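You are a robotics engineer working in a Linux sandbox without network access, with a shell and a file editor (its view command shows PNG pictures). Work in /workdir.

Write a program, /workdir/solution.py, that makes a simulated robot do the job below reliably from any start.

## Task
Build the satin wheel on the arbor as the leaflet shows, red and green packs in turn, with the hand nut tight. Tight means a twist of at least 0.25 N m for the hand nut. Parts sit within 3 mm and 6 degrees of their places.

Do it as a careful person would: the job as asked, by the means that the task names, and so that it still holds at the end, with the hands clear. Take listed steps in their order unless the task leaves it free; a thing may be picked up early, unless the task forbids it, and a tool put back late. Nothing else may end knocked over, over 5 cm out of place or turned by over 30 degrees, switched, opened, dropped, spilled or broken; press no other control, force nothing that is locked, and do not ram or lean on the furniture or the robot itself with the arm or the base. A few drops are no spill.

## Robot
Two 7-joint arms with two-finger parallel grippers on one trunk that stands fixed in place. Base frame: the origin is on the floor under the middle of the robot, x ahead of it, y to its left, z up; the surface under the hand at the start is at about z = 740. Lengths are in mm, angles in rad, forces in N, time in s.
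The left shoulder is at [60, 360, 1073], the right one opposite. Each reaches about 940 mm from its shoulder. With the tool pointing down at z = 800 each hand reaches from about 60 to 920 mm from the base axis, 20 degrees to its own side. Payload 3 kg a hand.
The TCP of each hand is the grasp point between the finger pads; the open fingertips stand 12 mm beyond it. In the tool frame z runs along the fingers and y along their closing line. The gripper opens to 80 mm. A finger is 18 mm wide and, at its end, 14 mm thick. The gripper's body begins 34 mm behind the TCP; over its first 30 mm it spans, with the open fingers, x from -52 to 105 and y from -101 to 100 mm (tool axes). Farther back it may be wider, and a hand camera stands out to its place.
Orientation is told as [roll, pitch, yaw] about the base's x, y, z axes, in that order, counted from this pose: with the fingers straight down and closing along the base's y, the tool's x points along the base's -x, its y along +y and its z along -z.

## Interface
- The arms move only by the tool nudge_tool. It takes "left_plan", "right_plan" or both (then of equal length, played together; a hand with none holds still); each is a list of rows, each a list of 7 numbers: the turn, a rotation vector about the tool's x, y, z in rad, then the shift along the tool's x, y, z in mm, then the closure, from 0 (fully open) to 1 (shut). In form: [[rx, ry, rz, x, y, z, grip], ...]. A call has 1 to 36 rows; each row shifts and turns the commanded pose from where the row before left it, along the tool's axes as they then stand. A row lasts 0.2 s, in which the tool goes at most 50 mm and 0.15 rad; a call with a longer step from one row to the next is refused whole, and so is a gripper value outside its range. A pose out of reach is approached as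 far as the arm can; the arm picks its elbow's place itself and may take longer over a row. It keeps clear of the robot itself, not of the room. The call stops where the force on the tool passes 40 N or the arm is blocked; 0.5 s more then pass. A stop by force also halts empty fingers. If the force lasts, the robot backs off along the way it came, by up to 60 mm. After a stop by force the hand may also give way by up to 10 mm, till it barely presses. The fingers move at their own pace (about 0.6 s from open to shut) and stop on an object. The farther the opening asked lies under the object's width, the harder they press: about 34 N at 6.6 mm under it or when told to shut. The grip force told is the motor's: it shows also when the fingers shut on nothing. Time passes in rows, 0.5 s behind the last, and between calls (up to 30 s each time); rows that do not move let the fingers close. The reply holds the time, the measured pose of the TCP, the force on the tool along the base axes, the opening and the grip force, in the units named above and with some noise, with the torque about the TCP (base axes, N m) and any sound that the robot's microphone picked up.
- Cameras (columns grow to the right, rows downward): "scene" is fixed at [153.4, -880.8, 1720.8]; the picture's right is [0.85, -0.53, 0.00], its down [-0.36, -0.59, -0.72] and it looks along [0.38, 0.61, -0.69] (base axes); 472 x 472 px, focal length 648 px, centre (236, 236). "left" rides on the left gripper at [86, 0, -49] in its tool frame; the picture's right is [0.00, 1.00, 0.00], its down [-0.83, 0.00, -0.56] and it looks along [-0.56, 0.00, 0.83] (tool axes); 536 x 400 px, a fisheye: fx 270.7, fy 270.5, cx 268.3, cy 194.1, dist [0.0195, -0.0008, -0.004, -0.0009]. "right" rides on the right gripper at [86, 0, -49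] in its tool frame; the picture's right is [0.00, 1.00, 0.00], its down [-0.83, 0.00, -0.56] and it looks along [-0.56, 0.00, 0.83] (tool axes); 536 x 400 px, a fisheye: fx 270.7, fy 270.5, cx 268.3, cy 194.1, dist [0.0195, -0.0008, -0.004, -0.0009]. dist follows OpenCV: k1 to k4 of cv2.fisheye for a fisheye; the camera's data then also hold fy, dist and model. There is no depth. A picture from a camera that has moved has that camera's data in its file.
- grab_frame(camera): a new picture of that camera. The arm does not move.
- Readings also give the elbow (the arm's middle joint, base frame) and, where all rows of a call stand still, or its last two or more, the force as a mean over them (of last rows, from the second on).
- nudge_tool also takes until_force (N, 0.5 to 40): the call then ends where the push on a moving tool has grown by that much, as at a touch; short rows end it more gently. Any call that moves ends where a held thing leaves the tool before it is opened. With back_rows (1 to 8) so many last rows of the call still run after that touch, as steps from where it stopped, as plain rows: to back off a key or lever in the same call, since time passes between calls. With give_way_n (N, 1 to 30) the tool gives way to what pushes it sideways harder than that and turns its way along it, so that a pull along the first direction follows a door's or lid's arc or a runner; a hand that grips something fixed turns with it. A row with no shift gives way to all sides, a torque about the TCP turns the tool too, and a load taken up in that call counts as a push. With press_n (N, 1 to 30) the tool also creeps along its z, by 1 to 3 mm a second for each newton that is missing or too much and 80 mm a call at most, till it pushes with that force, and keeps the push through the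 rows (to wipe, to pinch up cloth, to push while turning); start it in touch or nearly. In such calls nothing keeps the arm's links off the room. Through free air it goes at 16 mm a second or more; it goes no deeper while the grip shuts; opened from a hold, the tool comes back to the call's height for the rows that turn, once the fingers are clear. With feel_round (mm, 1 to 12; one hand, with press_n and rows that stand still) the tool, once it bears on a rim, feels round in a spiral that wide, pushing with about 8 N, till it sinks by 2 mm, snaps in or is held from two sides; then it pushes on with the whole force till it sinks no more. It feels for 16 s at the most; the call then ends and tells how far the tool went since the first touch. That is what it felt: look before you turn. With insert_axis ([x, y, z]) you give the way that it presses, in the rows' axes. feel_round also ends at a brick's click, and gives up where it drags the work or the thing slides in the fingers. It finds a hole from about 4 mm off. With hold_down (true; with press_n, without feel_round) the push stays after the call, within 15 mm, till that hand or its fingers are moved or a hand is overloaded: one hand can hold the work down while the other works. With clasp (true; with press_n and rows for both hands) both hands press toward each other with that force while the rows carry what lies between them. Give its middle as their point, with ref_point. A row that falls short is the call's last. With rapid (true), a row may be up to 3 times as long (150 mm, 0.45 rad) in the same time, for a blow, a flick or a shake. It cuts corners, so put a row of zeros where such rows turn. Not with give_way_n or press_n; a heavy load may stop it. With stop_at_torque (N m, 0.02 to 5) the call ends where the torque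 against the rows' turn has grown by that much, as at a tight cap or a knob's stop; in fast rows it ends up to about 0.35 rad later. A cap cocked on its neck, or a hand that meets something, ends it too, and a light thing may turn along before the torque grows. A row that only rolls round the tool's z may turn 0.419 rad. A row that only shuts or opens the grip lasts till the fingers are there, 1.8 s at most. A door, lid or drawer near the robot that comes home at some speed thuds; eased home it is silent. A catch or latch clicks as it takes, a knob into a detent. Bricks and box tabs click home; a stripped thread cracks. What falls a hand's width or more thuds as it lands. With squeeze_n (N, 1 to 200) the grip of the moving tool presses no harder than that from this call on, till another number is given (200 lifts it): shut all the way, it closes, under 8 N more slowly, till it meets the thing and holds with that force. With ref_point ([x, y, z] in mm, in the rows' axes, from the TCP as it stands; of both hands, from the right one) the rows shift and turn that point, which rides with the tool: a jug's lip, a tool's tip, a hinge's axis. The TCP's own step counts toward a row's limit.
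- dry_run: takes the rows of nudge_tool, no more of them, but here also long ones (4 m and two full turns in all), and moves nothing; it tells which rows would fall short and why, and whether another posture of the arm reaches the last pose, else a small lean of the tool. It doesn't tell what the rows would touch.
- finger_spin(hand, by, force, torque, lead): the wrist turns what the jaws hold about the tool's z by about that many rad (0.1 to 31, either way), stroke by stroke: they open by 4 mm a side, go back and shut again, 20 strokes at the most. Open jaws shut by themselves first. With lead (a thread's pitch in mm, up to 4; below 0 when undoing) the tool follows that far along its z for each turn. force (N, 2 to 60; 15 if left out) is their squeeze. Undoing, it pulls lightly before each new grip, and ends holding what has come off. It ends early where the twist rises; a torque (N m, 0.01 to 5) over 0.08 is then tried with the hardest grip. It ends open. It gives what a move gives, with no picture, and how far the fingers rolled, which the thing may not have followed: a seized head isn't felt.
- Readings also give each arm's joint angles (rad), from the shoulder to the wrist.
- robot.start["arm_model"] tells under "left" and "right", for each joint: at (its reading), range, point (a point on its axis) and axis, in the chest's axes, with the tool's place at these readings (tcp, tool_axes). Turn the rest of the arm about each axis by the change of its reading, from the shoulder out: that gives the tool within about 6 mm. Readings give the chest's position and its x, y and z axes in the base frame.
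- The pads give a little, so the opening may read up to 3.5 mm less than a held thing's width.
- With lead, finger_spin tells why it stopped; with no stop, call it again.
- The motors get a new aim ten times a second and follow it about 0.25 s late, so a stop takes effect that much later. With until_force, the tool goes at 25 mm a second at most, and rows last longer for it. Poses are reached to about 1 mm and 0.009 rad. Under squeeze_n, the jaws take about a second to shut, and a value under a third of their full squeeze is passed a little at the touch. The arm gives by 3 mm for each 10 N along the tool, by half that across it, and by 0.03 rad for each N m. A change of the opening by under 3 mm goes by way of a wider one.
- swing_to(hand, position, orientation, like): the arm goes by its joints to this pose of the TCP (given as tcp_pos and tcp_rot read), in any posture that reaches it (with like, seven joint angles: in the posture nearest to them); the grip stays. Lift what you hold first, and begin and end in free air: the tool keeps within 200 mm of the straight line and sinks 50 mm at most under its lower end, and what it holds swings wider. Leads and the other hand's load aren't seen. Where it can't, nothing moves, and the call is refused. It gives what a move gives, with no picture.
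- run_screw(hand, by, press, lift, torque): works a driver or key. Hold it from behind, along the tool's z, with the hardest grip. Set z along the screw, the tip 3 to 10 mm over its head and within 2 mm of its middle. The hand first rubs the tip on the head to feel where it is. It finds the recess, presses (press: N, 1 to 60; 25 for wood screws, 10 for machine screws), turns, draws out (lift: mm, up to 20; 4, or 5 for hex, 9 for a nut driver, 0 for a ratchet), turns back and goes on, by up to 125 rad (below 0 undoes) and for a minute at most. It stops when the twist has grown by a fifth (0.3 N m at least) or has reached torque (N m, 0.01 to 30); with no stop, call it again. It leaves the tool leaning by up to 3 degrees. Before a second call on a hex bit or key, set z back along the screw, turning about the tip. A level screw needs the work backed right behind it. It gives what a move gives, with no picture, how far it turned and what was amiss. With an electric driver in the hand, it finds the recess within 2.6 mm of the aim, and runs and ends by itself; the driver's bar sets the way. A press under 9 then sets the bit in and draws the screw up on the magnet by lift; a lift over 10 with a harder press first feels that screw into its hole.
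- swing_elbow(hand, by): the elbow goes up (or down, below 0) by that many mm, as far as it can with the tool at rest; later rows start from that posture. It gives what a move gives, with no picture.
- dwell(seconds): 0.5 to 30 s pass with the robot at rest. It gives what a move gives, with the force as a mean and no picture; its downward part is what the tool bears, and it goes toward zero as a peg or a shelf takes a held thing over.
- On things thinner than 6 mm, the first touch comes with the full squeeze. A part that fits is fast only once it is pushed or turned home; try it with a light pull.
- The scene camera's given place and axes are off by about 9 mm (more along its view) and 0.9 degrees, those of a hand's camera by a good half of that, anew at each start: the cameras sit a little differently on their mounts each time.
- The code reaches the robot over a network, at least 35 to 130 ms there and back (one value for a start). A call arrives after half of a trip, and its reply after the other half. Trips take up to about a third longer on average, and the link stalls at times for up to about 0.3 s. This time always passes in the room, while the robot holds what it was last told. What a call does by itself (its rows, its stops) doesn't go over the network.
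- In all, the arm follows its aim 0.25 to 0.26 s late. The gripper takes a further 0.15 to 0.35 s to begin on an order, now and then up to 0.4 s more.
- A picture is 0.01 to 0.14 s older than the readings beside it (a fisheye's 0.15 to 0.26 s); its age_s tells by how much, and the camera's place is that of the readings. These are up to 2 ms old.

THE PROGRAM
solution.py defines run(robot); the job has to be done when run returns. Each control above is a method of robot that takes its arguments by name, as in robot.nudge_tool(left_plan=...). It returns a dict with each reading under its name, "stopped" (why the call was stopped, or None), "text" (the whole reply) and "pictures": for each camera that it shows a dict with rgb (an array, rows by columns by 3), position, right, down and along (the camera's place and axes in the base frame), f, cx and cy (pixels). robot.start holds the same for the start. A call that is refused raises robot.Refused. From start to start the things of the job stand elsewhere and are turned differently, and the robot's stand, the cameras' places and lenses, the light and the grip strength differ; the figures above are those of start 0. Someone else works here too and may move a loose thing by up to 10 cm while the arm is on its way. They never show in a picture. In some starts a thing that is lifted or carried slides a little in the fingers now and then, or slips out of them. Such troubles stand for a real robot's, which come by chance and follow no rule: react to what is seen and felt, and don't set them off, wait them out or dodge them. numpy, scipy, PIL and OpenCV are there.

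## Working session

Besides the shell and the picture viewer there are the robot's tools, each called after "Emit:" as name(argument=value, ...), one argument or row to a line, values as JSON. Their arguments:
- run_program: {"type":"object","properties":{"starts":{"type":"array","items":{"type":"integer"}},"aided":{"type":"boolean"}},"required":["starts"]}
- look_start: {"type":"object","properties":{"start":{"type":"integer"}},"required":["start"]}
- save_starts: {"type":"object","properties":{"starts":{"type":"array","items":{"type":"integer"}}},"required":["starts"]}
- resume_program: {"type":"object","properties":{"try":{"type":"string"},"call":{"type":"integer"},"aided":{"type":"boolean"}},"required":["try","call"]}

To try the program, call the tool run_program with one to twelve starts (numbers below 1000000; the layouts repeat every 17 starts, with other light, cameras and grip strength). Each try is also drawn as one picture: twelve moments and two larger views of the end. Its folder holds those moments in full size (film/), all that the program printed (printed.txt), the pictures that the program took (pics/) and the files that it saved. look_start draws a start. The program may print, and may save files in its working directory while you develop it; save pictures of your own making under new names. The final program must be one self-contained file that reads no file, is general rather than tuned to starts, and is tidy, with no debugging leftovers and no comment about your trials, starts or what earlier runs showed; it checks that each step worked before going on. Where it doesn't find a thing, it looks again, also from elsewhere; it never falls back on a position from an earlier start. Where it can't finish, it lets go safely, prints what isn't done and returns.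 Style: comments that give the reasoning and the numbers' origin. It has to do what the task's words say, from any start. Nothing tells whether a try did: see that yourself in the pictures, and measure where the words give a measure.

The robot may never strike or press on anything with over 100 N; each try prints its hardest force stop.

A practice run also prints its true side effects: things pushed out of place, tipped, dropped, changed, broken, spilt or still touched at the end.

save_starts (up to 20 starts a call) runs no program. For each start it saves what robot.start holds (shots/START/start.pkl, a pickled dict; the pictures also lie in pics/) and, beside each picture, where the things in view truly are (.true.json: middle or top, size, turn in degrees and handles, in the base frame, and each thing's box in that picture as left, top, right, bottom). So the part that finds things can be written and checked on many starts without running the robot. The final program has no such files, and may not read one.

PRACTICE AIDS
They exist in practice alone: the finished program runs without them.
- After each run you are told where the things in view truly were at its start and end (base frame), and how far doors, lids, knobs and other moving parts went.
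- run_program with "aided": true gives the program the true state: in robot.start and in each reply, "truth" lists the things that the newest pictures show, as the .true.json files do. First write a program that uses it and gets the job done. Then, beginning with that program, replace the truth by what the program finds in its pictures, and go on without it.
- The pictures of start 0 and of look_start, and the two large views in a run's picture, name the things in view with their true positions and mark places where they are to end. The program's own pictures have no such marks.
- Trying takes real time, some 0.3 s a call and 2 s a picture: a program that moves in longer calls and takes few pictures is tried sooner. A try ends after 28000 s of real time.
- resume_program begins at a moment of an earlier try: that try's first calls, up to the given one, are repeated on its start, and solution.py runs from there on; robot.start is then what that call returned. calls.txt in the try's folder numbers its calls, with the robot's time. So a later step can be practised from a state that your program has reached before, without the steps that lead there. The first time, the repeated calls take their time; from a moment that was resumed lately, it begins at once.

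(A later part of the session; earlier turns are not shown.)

Emit:
run_program(
  starts=[2013,2014,2015,2016,2017],
)

```text
start 2013: the program ran to its end; ended at 989 s after 521 calls; force stops 0; side effects: none; picture: runs/032_start2013/film.png
truly, at the start (base frame, mm): wheel flange middle [517.0, 427.0, 745.0], turned 12.0 degrees; wheel flange middle [635.0, -87.0, 745.0], turned 84.0 degrees; slotted hub middle [755.0, 209.0, 760.0], turned -77.0 degrees; red fleece pack middle [723.0, 544.0, 760.0], turned 177.0 degrees; red fleece pack middle [554.0, 237.0, 760.0], turned 97.0 degrees; red fleece pack middle [684.0, 203.0, 760.0], turned 106.0 degrees; red fleece pack middle [472.0, 216.0, 760.0], turned 6.0 degrees; green fleece pack middle [731.0, -71.0, 760.0], turned -131.0 degrees; green fleece pack middle [844.0, -220.0, 760.0], turned 38.0 degrees; green fleece pack middle [465.0, -155.0, 760.0], turned 11.0 degrees; green fleece pack middle [426.0, -55.0, 760.0], turned 130.0 degrees; brass collar middle [525.0, 141.0, 746.0], turned 24.0 degrees; hand nut middle [509.0, -28.0, 753.0], turned 35.0 degrees; pack rack middle [635.0, 390.0, 748.0], turned -90.0 degrees; pack rack middle [635.0, -230.0, 748.0], turned -90.0 degrees
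truly, at the end (base frame, mm): wheel flange middle [670.0, 81.0, 790.0], turned -81.0 degrees; wheel flange middle [670.0, 80.0, 840.0], turned 83.0 degrees; slotted hub middle [670.0, 81.0, 815.0], turned 135.0 degrees; red fleece pack middle [718.0, 80.0, 814.0], turned 0.0 degrees; red fleece pack middle [622.0, 81.0, 814.0], turned 180.0 degrees; red fleece pack middle [671.0, 128.0, 814.0], turned 90.0 degrees; red fleece pack middle [670.0, 33.0, 814.0], turned -90.0 degrees; green fleece pack middle [636.0, 47.0, 814.0], turned -135.0 degrees; green fleece pack middle [704.0, 114.0, 814.0], turned 45.0 degrees; green fleece pack middle [704.0, 46.0, 814.0], turned -45.0 degrees; green fleece pack middle [637.0, 115.0, 814.0], turned 135.0 degrees; brass collar middle [670.0, 81.0, 851.0], turned 28.0 degrees; hand nut middle [670.0, 80.0, 870.0], turned 3.0 degrees; pack rack middle [635.0, 390.0, 748.0], turned -90.0 degrees
Setback: the hub is not in the fingers.
Setback: the red pack is not in the fingers.
The wheel is built and the hand nut is tight.

start 2014: the program ran to its end; ended at 869 s after 438 calls; force stops 0; side effects: none; picture: runs/032_start2014/film.png
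truly, at the start (base frame, mm): wheel flange middle [793.0, -100.0, 745.0], turned -77.0 degrees; wheel flange middle [572.0, -205.0, 745.0], turned -157.0 degrees; slotted hub middle [819.0, 276.0, 760.0], turned 116.0 degrees; red fleece pack middle [553.0, 97.0, 760.0], turned 168.0 degrees; red fleece pack middle [790.0, 155.0, 760.0], turned -147.0 degrees; red fleece pack middle [542.0, 283.0, 767.0], turned 144.0 degrees; red fleece pack middle [695.0, 389.0, 760.0], turned 25.0 degrees; green fleece pack middle [759.0, -381.0, 760.0], turned -11.0 degrees; green fleece pack middle [757.0, -231.0, 760.0], turned 115.0 degrees; green fleece pack middle [668.0, -220.0, 760.0], turned 152.0 degrees; green fleece pack middle [728.0, -496.0, 760.0], turned -161.0 degrees; brass collar middle [456.0, 0.0, 746.0], turned 36.0 degrees; hand nut middle [568.0, -39.0, 753.0], turned -132.0 degrees; pack rack middle [568.0, 238.0, 748.0], turned -124.0 degrees; pack rack middle [635.0, -380.0, 748.0], turned -90.0 degrees
truly, at the end (base frame, mm): wheel flange middle [670.0, -70.0, 790.0], turned -38.0 degrees; wheel flange middle [670.0, -70.0, 840.0], turned -155.0 degrees; slotted hub middle [670.0, -70.0, 815.0], turned 0.0 degrees; red fleece pack middle [668.0, -22.0, 814.0], turned 93.0 degrees; red fleece pack middle [669.0, -118.0, 814.0], turned -90.0 degrees; red fleece pack middle [717.0, -71.0, 814.0], turned 0.0 degrees; red fleece pack middle [622.0, -70.0, 814.0], turned 180.0 degrees; green fleece pack middle [704.0, -37.0, 814.0], turned 45.0 degrees; green fleece pack middle [703.0, -104.0, 814.0], turned -45.0 degrees; green fleece pack middle [636.0, -36.0, 814.0], turned 135.0 degrees; green fleece pack middle [635.0, -104.0, 814.0], turned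 -135.0 degrees; brass collar middle [670.0, -70.0, 851.0], turned 34.0 degrees; hand nut middle [670.0, -70.0, 870.0], turned 137.0 degrees; pack rack middle [635.0, -380.0, 748.0], turned -90.0 degrees; pack rack middle [568.0, 238.0, 748.0], turned -124.0 degrees
The wheel is built and the hand nut is tight.

start 2015: the program ran to its end; ended at 930 s after 492 calls; force stops 0; side effects: none; picture: runs/032_start2015/film.png
truly, at the start (base frame, mm): wheel flange middle [646.0, 134.0, 745.0], turned 4.0 degrees; wheel flange middle [503.0, -105.0, 745.0], turned 14.0 degrees; slotted hub middle [815.0, 242.0, 760.0], turned 85.0 degrees; red fleece pack middle [820.0, 152.0, 760.0], turned -56.0 degrees; red fleece pack middle [713.0, 471.0, 760.0], turned 154.0 degrees; red fleece pack middle [592.0, 31.0, 760.0], turned 112.0 degrees; red fleece pack middle [561.0, 182.0, 760.0], turned -15.0 degrees; green fleece pack middle [803.0, -487.0, 760.0], turned -118.0 degrees; green fleece pack middle [728.0, 105.0, 760.0], turned -79.0 degrees; green fleece pack middle [496.0, -221.0, 760.0], turned -35.0 degrees; green fleece pack middle [573.0, -399.0, 760.0], turned -99.0 degrees; brass collar middle [723.0, -143.0, 746.0], turned 152.0 degrees; hand nut middle [616.0, -130.0, 753.0], turned -78.0 degrees; pack rack middle [685.0, -330.0, 748.0], turned -90.0 degrees; pack rack middle [685.0, 290.0, 748.0], turned -90.0 degrees
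truly, at the end (base frame, mm): wheel flange middle [720.0, -20.0, 790.0], turned 0.0 degrees; wheel flange middle [720.0, -20.0, 840.0], turned 16.0 degrees; slotted hub middle [720.0, -20.0, 815.0], turned 1.0 degrees; red fleece pack middle [721.0, -67.0, 814.0], turned -89.0 degrees; red fleece pack middle [768.0, -19.0, 814.0], turned 1.0 degrees; red fleece pack middle [720.0, 28.0, 814.0], turned 91.0 degrees; red fleece pack middle [673.0, -20.0, 814.0], turned -179.0 degrees; green fleece pack middle [755.0, -53.0, 814.0], turned -44.0 degrees; green fleece pack middle [754.0, 14.0, 814.0], turned 46.0 degrees; green fleece pack middle [687.0, -54.0, 814.0], turned -134.0 degrees; green fleece pack middle [686.0, 14.0, 814.0], turned 136.0 degrees; brass collar middle [720.0, -20.0, 851.0], turned 128.0 degrees; hand nut middle [720.0, -20.0, 870.0], turned -118.0 degrees; pack rack middle [685.0, -330.0, 748.0], turned -90.0 degrees; pack rack middle [685.0, 290.0, 748.0], turned -90.0 degrees
Setback: the green pack has slid too far to be put on.
The wheel is built and the hand nut is tight.

start 2016: the program ran to its end; ended at 1105 s after 605 calls; force stops 0; side effects: none; picture: runs/032_start2016/film.png
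truly, at the start (base frame, mm): wheel flange middle [524.0, 217.0, 745.0], turned -20.0 degrees; wheel flange middle [626.0, -89.0, 745.0], turned -107.0 degrees; slotted hub middle [484.0, -10.0, 760.0], turned 163.0 degrees; red fleece pack middle [823.0, 156.0, 760.0], turned -1.0 degrees; red fleece pack middle [717.0, 318.0, 760.0], turned -108.0 degrees; red fleece pack middle [571.0, 452.0, 760.0], turned 174.0 degrees; red fleece pack middle [722.0, 222.0, 760.0], turned -82.0 degrees; green fleece pack middle [566.0, -427.0, 760.0], turned -93.0 degrees; green fleece pack middle [432.0, -86.0, 760.0], turned -29.0 degrees; green fleece pack middle [638.0, -303.0, 768.0], turned 137.0 degrees; green fleece pack middle [732.0, -431.0, 760.0], turned 143.0 degrees; brass collar middle [733.0, -96.0, 746.0], turned 83.0 degrees; hand nut middle [811.0, -341.0, 753.0], turned -30.0 degrees; pack rack middle [649.0, -243.0, 748.0], turned -64.0 degrees; pack rack middle [635.0, 340.0, 748.0], turned -90.0 degrees
truly, at the end (base frame, mm): wheel flange middle [670.0, 30.0, 790.0], turned -46.0 degrees; wheel flange middle [670.0, 30.0, 840.0], turned -108.0 degrees; slotted hub middle [670.0, 31.0, 815.0], turned 91.0 degrees; red fleece pack middle [669.0, -17.0, 814.0], turned -92.0 degrees; red fleece pack middle [622.0, 30.0, 814.0], turned -179.0 degrees; red fleece pack middle [717.0, 31.0, 814.0], turned 1.0 degrees; red fleece pack middle [669.0, 78.0, 814.0], turned 91.0 degrees; green fleece pack middle [635.0, 64.0, 814.0], turned 136.0 degrees; green fleece pack middle [636.0, -4.0, 814.0], turned -134.0 degrees; green fleece pack middle [703.0, 65.0, 814.0], turned 46.0 degrees; green fleece pack middle [704.0, -3.0, 814.0], turned -44.0 degrees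; brass collar middle [670.0, 31.0, 851.0], turned 84.0 degrees; hand nut middle [670.0, 30.0, 870.0], turned -104.0 degrees; pack rack middle [635.0, 340.0, 748.0], turned -90.0 degrees
Setback: the red pack is not in the fingers.
Setback: the brass collar is not where it should be.
The wheel is built and the hand nut is tight.

start 2017: the program ran to its end; ended at 848 s after 467 calls; force stops 0; side effects: none; picture: runs/032_start2017/film.png
truly, at the start (base frame, mm): wheel flange middle [434.0, 81.0, 745.0], turned -179.0 degrees; wheel flange middle [763.0, -283.0, 745.0], turned -166.0 degrees; slotted hub middle [538.0, -76.0, 760.0], turned -126.0 degrees; red fleece pack middle [508.0, 131.0, 760.0], turned -134.0 degrees; red fleece pack middle [783.0, 57.0, 760.0], turned -58.0 degrees; red fleece pack middle [535.0, 315.0, 760.0], turned -140.0 degrees; red fleece pack middle [626.0, 73.0, 760.0], turned 130.0 degrees; green fleece pack middle [710.0, -396.0, 760.0], turned 108.0 degrees; green fleece pack middle [763.0, -371.0, 760.0], turned 86.0 degrees; green fleece pack middle [783.0, -147.0, 760.0], turned 58.0 degrees; green fleece pack middle [524.0, -402.0, 760.0], turned -124.0 degrees; brass collar middle [774.0, -68.0, 746.0], turned -1.0 degrees; hand nut middle [570.0, -190.0, 753.0], turned -151.0 degrees; pack rack middle [635.0, -380.0, 748.0], turned -90.0 degrees; pack rack middle [635.0, 240.0, 748.0], turned -90.0 degrees
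truly, at the end (base frame, mm): wheel flange middle [670.0, -70.0, 790.0], turned -176.0 degrees; wheel flange middle [670.0, -70.0, 840.0], turned -166.0 degrees; slotted hub middle [670.0, -70.0, 815.0], turned -135.0 degrees; red fleece pack middle [623.0, -70.0, 814.0], turned 180.0 degrees; red fleece pack middle [718.0, -71.0, 814.0], turned 0.0 degrees; red fleece pack middle [670.0, -118.0, 814.0], turned -90.0 degrees; red fleece pack middle [671.0, -22.0, 814.0], turned 90.0 degrees; green fleece pack middle [704.0, -104.0, 814.0], turned -45.0 degrees; green fleece pack middle [637.0, -36.0, 814.0], turned 135.0 degrees; green fleece pack middle [705.0, -37.0, 814.0], turned 45.0 degrees; green fleece pack middle [636.0, -104.0, 814.0], turned -135.0 degrees; brass collar middle [670.0, -70.0, 851.0], turned 167.0 degrees; hand nut middle [670.0, -70.0, 870.0], turned 180.0 degrees; pack rack middle [635.0, -380.0, 748.0], turned -90.0 degrees; pack rack middle [635.0, 240.0, 748.0], turned -90.0 degrees
Setback: the brass collar is not where it should be.
The wheel is built and the hand nut is tight.
```

```bash
cd /workdir; sed -n 1,60p solution.py; grep -n "finger_spin" -B25 -A45 solution.py | sed -n 1,140p
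```

```text
"""Build the satin wheel on its arbor: flange, hub, four red and four green packs, flange, collar, hand nut.

The hand cameras do all the looking. A survey of the table finds the arbor, and both cameras are
calibrated on it. Each part is found by its colour and pinned down by fitting its shape to the
edges in the pictures. For each step the easiest arm, grasp and seat are chosen; a part that lies
awkwardly is first put down where it is easier to take. A part is looked at before it is gripped,
in the fingers, and on its seat. After any setback the hands are emptied, the table is surveyed
anew, and the job goes on from what is seen.
"""

import collections
import copy
import functools
import itertools
import math

import cv2
import numpy as np
from scipy import ndimage
from scipy.optimize import least_squares
from scipy.spatial.transform import Rotation

# ----------------------------------------------------------------------------
# Poses and solids (mm and rad; a pose is a 4 x 4 matrix)
# ----------------------------------------------------------------------------

UP = np.array([0.0, 0.0, 1.0])
DEG = math.pi / 180
FINGERS_DOWN = np.diag([-1.0, 1.0, -1.0, 1.0])  # the tool at roll = pitch = yaw = 0


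def shift(x=0.0, y=0.0, z=0.0):
    pose = np.eye(4)
    pose[:3, 3] = x, y, z
    return pose


def turn(x=0.0, y=0.0, z=0.0):
    """The pose of a rotation vector."""
    pose = np.eye(4)
    pose[:3, :3] = cv2.Rodrigues(np.array([x, y, z], float))[0]
    return pose


def step(six):
    """The pose of a shift and a rotation vector."""
    return shift(*six[:3]) @ turn(*six[3:])


def between(a, b):
    """Shift and rotation vector that lead from pose a to pose b, in a's axes."""
    rel = inverse(a) @ b
    return np.r_[rel[:3, 3], Rotation.from_matrix(rel[:3, :3]).as_rotvec()]


def inverse(pose):
    out = np.eye(4)
    out[:3, :3] = pose[:3, :3].T
    out[:3, 3] = -pose[:3, :3].T @ pose[:3, 3]
    return out
1871-            arm.go(raised(tool, clear))
1872-            if self.thread(arm, end, tool[2, 3] + mouth - end[2, 3]):
1873-                self.let_go(arm, LOOK_Z - arm.pose[2, 3])
1874-                if not self.check_mounted([arm.look()], [place.slot]):
1875-                    raise Setback(f"the {kind.name} is not seen on its seat")
1876-                return
1877-            arm.go(at_height(arm.pose, tool[2, 3] + clear), stride=10, rest=STILL)
1878-        raise Setback(f"the {kind.name} does not go on")
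1879-
1880-    def screw_on(self, arm, tool):
1881-        """Set the nut on the stud and run it down until it is tight."""
1882-        axis = at_height(self.bench.arbor, tool[2, 3]) @ turn(z=tilt_and_yaw(tool)[1] - heading(self.bench.arbor))
1883-        axis = axis @ FINGERS_DOWN
1884-        if apart(axis, tool) > 2 or askew(axis, tool) > 3 * DEG:
1885-            raise Setback("the hand nut is not held along the tool's axis")
1886-        start = TABLE_Z + STUD_Z - self.bench.next_seat[2, 3]  # so far over its seat, it meets the stud
1887-        arm.go(raised(axis, start + 3))
1888-        arm.settle(raised(axis, start + 3))
1889-        arm.feel(raised(axis, start - 8), 5, stride=1.5)
1890-        arm.load = None
1891-        self.run_down(arm)
1892-
1893-    def run_down(self, arm):
1894-        """Spin the nut that is between the fingers until the twist is reached, and see that it sits."""
1895-        for _ in range(6):  # 10 turns are needed, and a call makes nearly 5
1896:            stopped = self.link.do("finger_spin", hand=arm.name, by=31, lead=PITCH, torque=TIGHT)
1897-            arm.aim_fingers(arm.opening)
1898-            if stopped:
1899-                break
1900-        self.twisted = "torque" in (stopped or "")
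1901-        arm.go(at_height(arm.pose, LOOK_Z + 20), rest=STILL)
1902-        if not self.check_mounted([arm.look()], []):
1903-            raise Setback("the hand nut is not tight")
1904-
1905-    def tighten(self, nut):
1906-        """Take a nut that is on the stud already, and go on with it."""
1907-        axis = at_height(self.bench.arbor, nut.pose[2, 3]) @ turn(z=heading(nut.pose) - heading(self.bench.arbor))
1908-        arm, tool = min(((arm, axis @ grasp.pose) for arm in self.arms for grasp in NUT.grasps(True)),
1909-                        key=lambda way: way[0].strain(way[1]))
1910-        arm.aim_fingers(NUT.width + 20)
1911-        self.travel(arm, tool, HOVER)
1912-        if arm.feel(tool, 10) > 3:
1913-            raise Setback("something is in the way to the hand nut")
1914-        arm.settle(tool)
1915-        self.bench.loose.remove(nut)
1916-        self.run_down(arm)
1917-
1918-    def turn_wheel(self, angle):
1919-        """Turn the wheel by one of its packs, which the fingers hold loosely."""
1920-        bench = self.bench
1921-        arm, arc = best_turn(bench, self.arms, angle + math.copysign(LOST_MOTION, angle))
1922-        if arm is None:
1923-            raise Setback("no pack can be reached to turn the wheel by")
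1924-        arm.aim_fingers(Pack.width + LET_GO)
1925-        self.travel(arm, arc[0], HOVER)
1926-        if arm.feel(arc[0], 8) > 3:
1927-            raise Setback("the fingers do not go down between the packs")
1928-        arm.set_opening(Pack.width + 1)
1929-        stopped = arm.play(arc[1:], until_force=15)
1930-        arm.set_opening(Pack.width + LET_GO)
1931-        bench.hub.pose = bench.hub.pose @ turn(z=heading(arm.pose @ inverse(arc[0])))
1932-        arm.go(arm.drawn_in(at_height(arm.pose, LOOK_Z)), rest=STILL)
1933-        self.read_wheel([arm.look()])
1934-        if stopped:
1935-            raise Setback("the wheel does not turn freely")
1936-
1937-    # The steps
1938-
1939-    def carry_out(self, plan):
1940-        """Make one move. If the wheel has to be turned for it, that is all: the plan is then made anew."""
1941-        if plan.place.wheel_turn:
```

```bash
cd /workdir; cmp solution.py dev/final_v11.py && cmp solution.py runs/032_start2017/solution.py && echo "solution unchanged"; for d in runs/03[012]_start20*; do echo "$d: $(tr '\n' '|' < $d/printed.txt)"; done; echo; grep -n "is not in the fingers\|not where it should be\|slid too far" -B8 solution.py | cut -c1-130; grep -n "^TIGHT" solution.py; grep -nE "open\(|truth|pickle|imwrite|np\.(load|save)" solution.py
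```

```text
solution unchanged
runs/030_start2001: The wheel is built and the hand nut is tight.|
runs/030_start2002: The wheel is built and the hand nut is tight.|
runs/030_start2003: Setback: the red pack has slid too far to be put on.|Setback: the red pack is not in the fingers.|The wheel is built and the hand nut is tight.|
runs/030_start2004: The wheel is built and the hand nut is tight.|
runs/030_start2005: Setback: the hand nut is not in the fingers.|The wheel is built and the hand nut is tight.|
runs/030_start2006: Setback: the red pack is not in the fingers.|Setback: the red pack is not in the fingers.|Setback: the green pack is not in the fingers.|The wheel is built and the hand nut is tight.|
runs/031_start2007: Setback: the red pack is not in the fingers.|Setback: the hand nut is not in the fingers.|Setback: the hand nut is not in the fingers.|Setback: the hand nut is not where it should be.|The wheel is built and the hand nut is tight.|
runs/031_start2008: The wheel is built and the hand nut is tight.|
runs/031_start2009: The wheel is built and the hand nut is tight.|
runs/031_start2010: Setback: the hub is not where it should be.|The wheel is built and the hand nut is tight.|
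runs/031_start2011: The wheel is built and the hand nut is tight.|
runs/031_start2012: The wheel is built and the hand nut is tight.|
runs/032_start2013: Setback: the hub is not in the fingers.|Setback: the red pack is not in the fingers.|The wheel is built and the hand nut is tight.|
runs/032_start2014: The wheel is built and the hand nut is tight.|
runs/032_start2015: Setback: the green pack has slid too far to be put on.|The wheel is built and the hand nut is tight.|
runs/032_start2016: Setback: the red pack is not in the fingers.|Setback: the brass collar is not where it should be.|The wheel is built and the hand nut is tight.|
runs/032_start2017: Setback: the brass collar is not where it should be.|The wheel is built and the hand nut is tight.|

1253-
1254-    def check_grip(self):
1255-        """The pads give by up to 3.5 mm, so a grip that reads 5 mm off holds something else or nothing."""
1256-        if self.load and abs(self.opening - self.load.width) > 5:
1257-            self.link.do("dwell", seconds=1)  # the fingers may still be on their way
1258-            name, self.load.width = self.load.kind.name, self.opening
1259-            if self.opening < 3:
1260-                self.load = None
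1261:            raise Setback(f"the {name} " + ("is not held as it should be" if self.load else "is not in the fingers"))
--
1725-                return True
1726-        return False
1727-
1728-    def look_at(self, part, arm):
1729-        """Make sure of a loose part, and sharpen its pose, from where the arm is."""
1730-        view, spread = arm.look(), ON_ITS_FLOOR if part.tip < DEG / 10 else ANYHOW
1731-        if refine(part, [view], self.bench.blockers(part), spread, FROM_CLOSE) < part.kind.sure:
1732-            self.close_views = [view]
1733:            raise Setback(f"the {part.kind.name} is not where it should be")
--
1791-        free = tightness(arm, tool, arm.load.width + LET_GO, self.bench.obstacles(), least_room=0) < math.inf
1792-        return free and arm.can_follow([tool])
1793-
1794-    def put_down(self, arm, pose):
1795-        """Set the load on the table in that pose. Returns the part, which may have settled otherwise."""
1796-        kind = arm.load.kind
1797-        tool = tool_for(kind, pose, arm.load.first_grasp, False)
1798-        self.travel(arm, tool, HOVER / 2)
1799:        # If the load has slid too far for the hand to follow, it is let down askew.
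--
1860-            if not self.check_load(arm, view):
1861-                raise Setback(f"the {kind.name} has shifted in the fingers")
1862-            if is_pack:
1863-                if not self.read_wheel([view], placed(arm.load.solids, arm.pose)):
1864-                    raise Setback("the hub's slots are not seen")
1865-                seat = bench.slot(place.slot)
1866-            tool, end = seat @ arm.load.grasp.pose, tool_for(kind, seat, arm.load.grasp, True)
1867-            if not self.has_room(arm, end):
1868:                raise Setback(f"the {kind.name} has slid too far to be put on")
1582:TIGHT, PITCH = 0.4, 1.75  # N m, with a margin over the task's 0.25; the pitch of an M12 thread
```

View /workdir/runs/032_start2013/film.png

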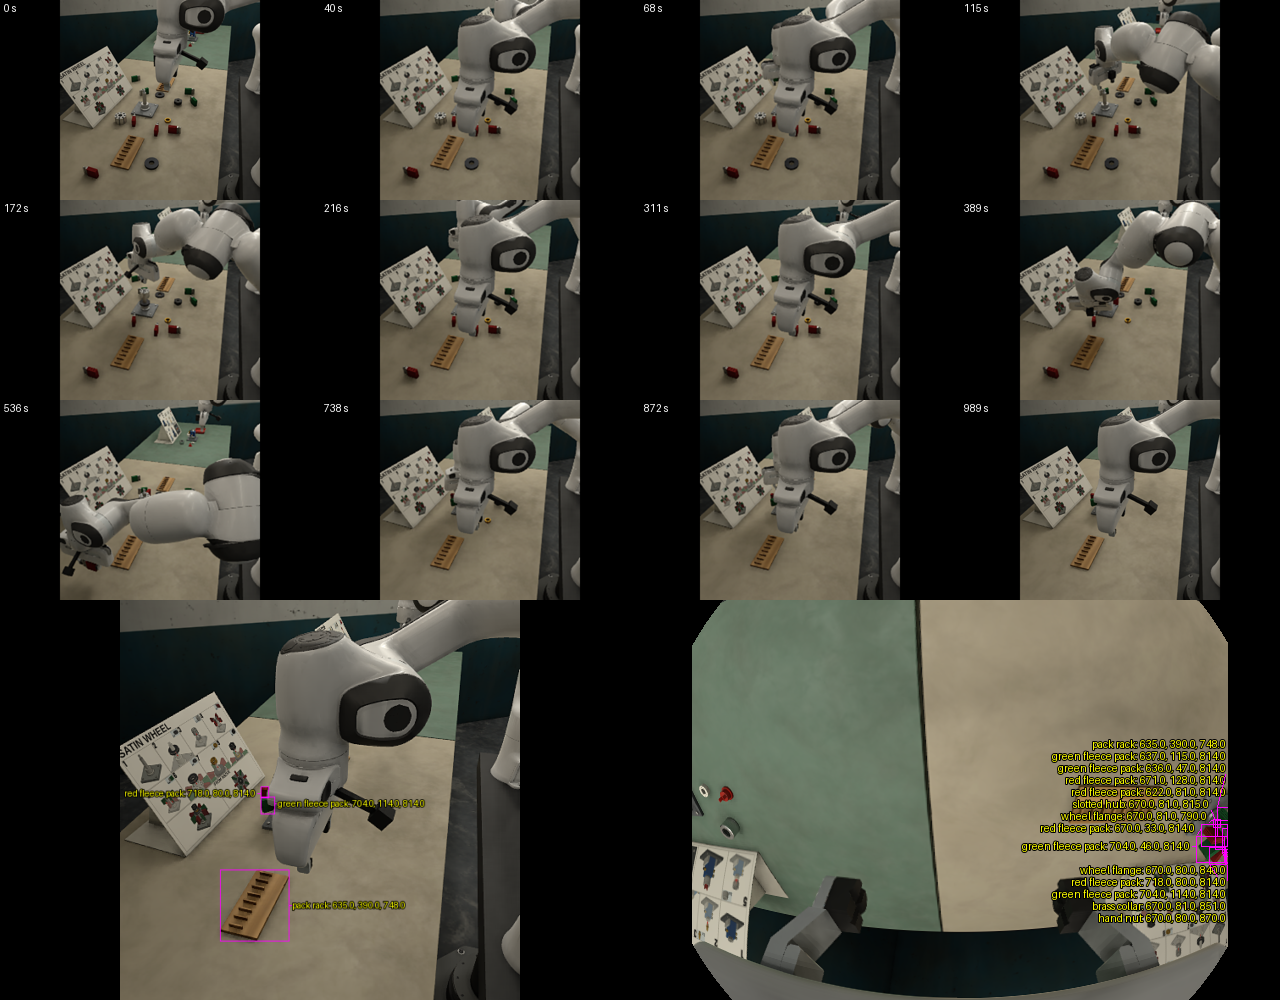

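View /workdir/runs/032_start2016/film.png

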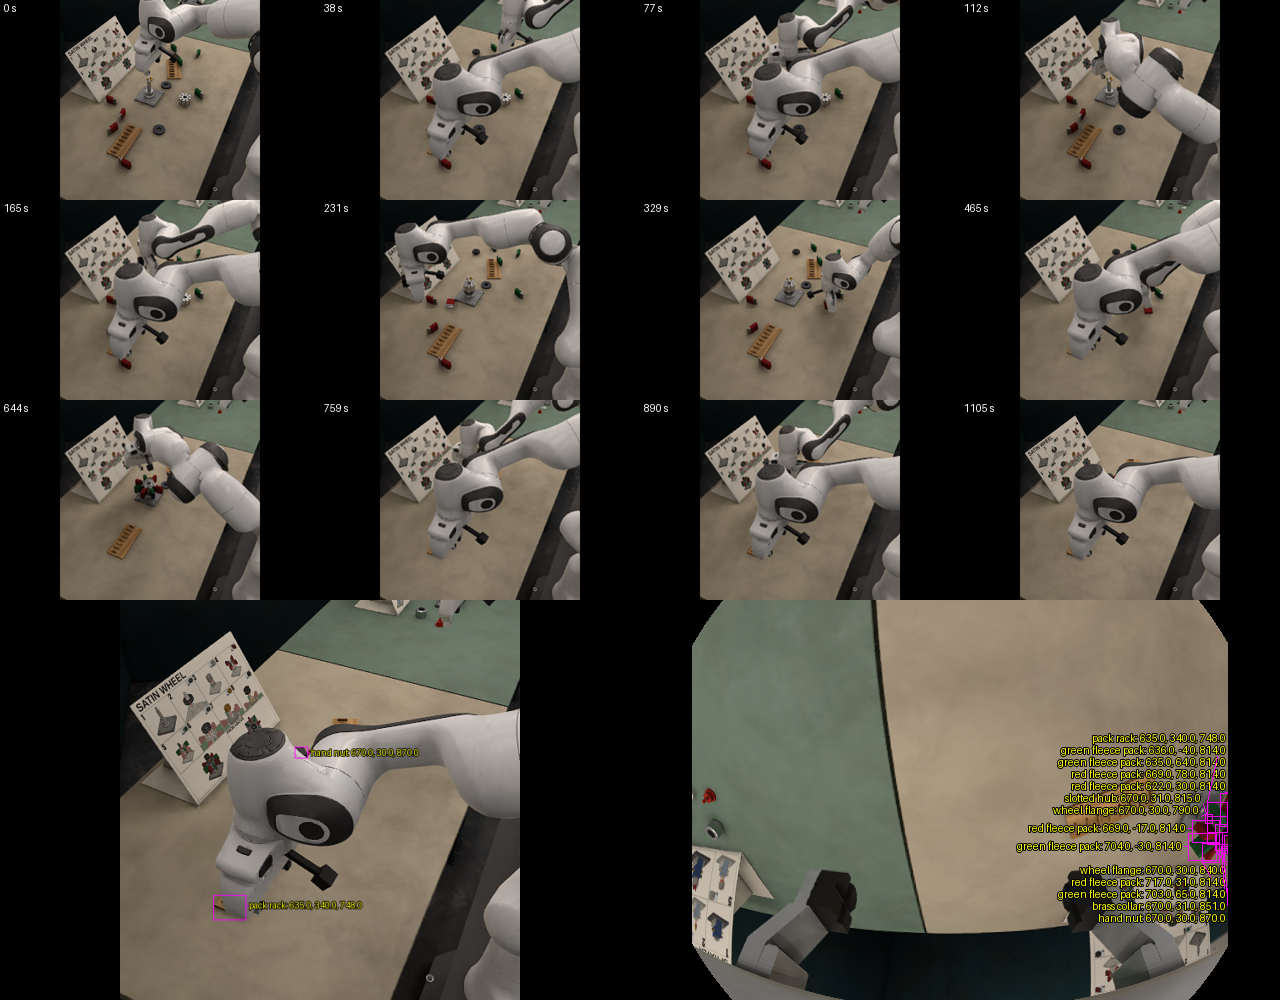

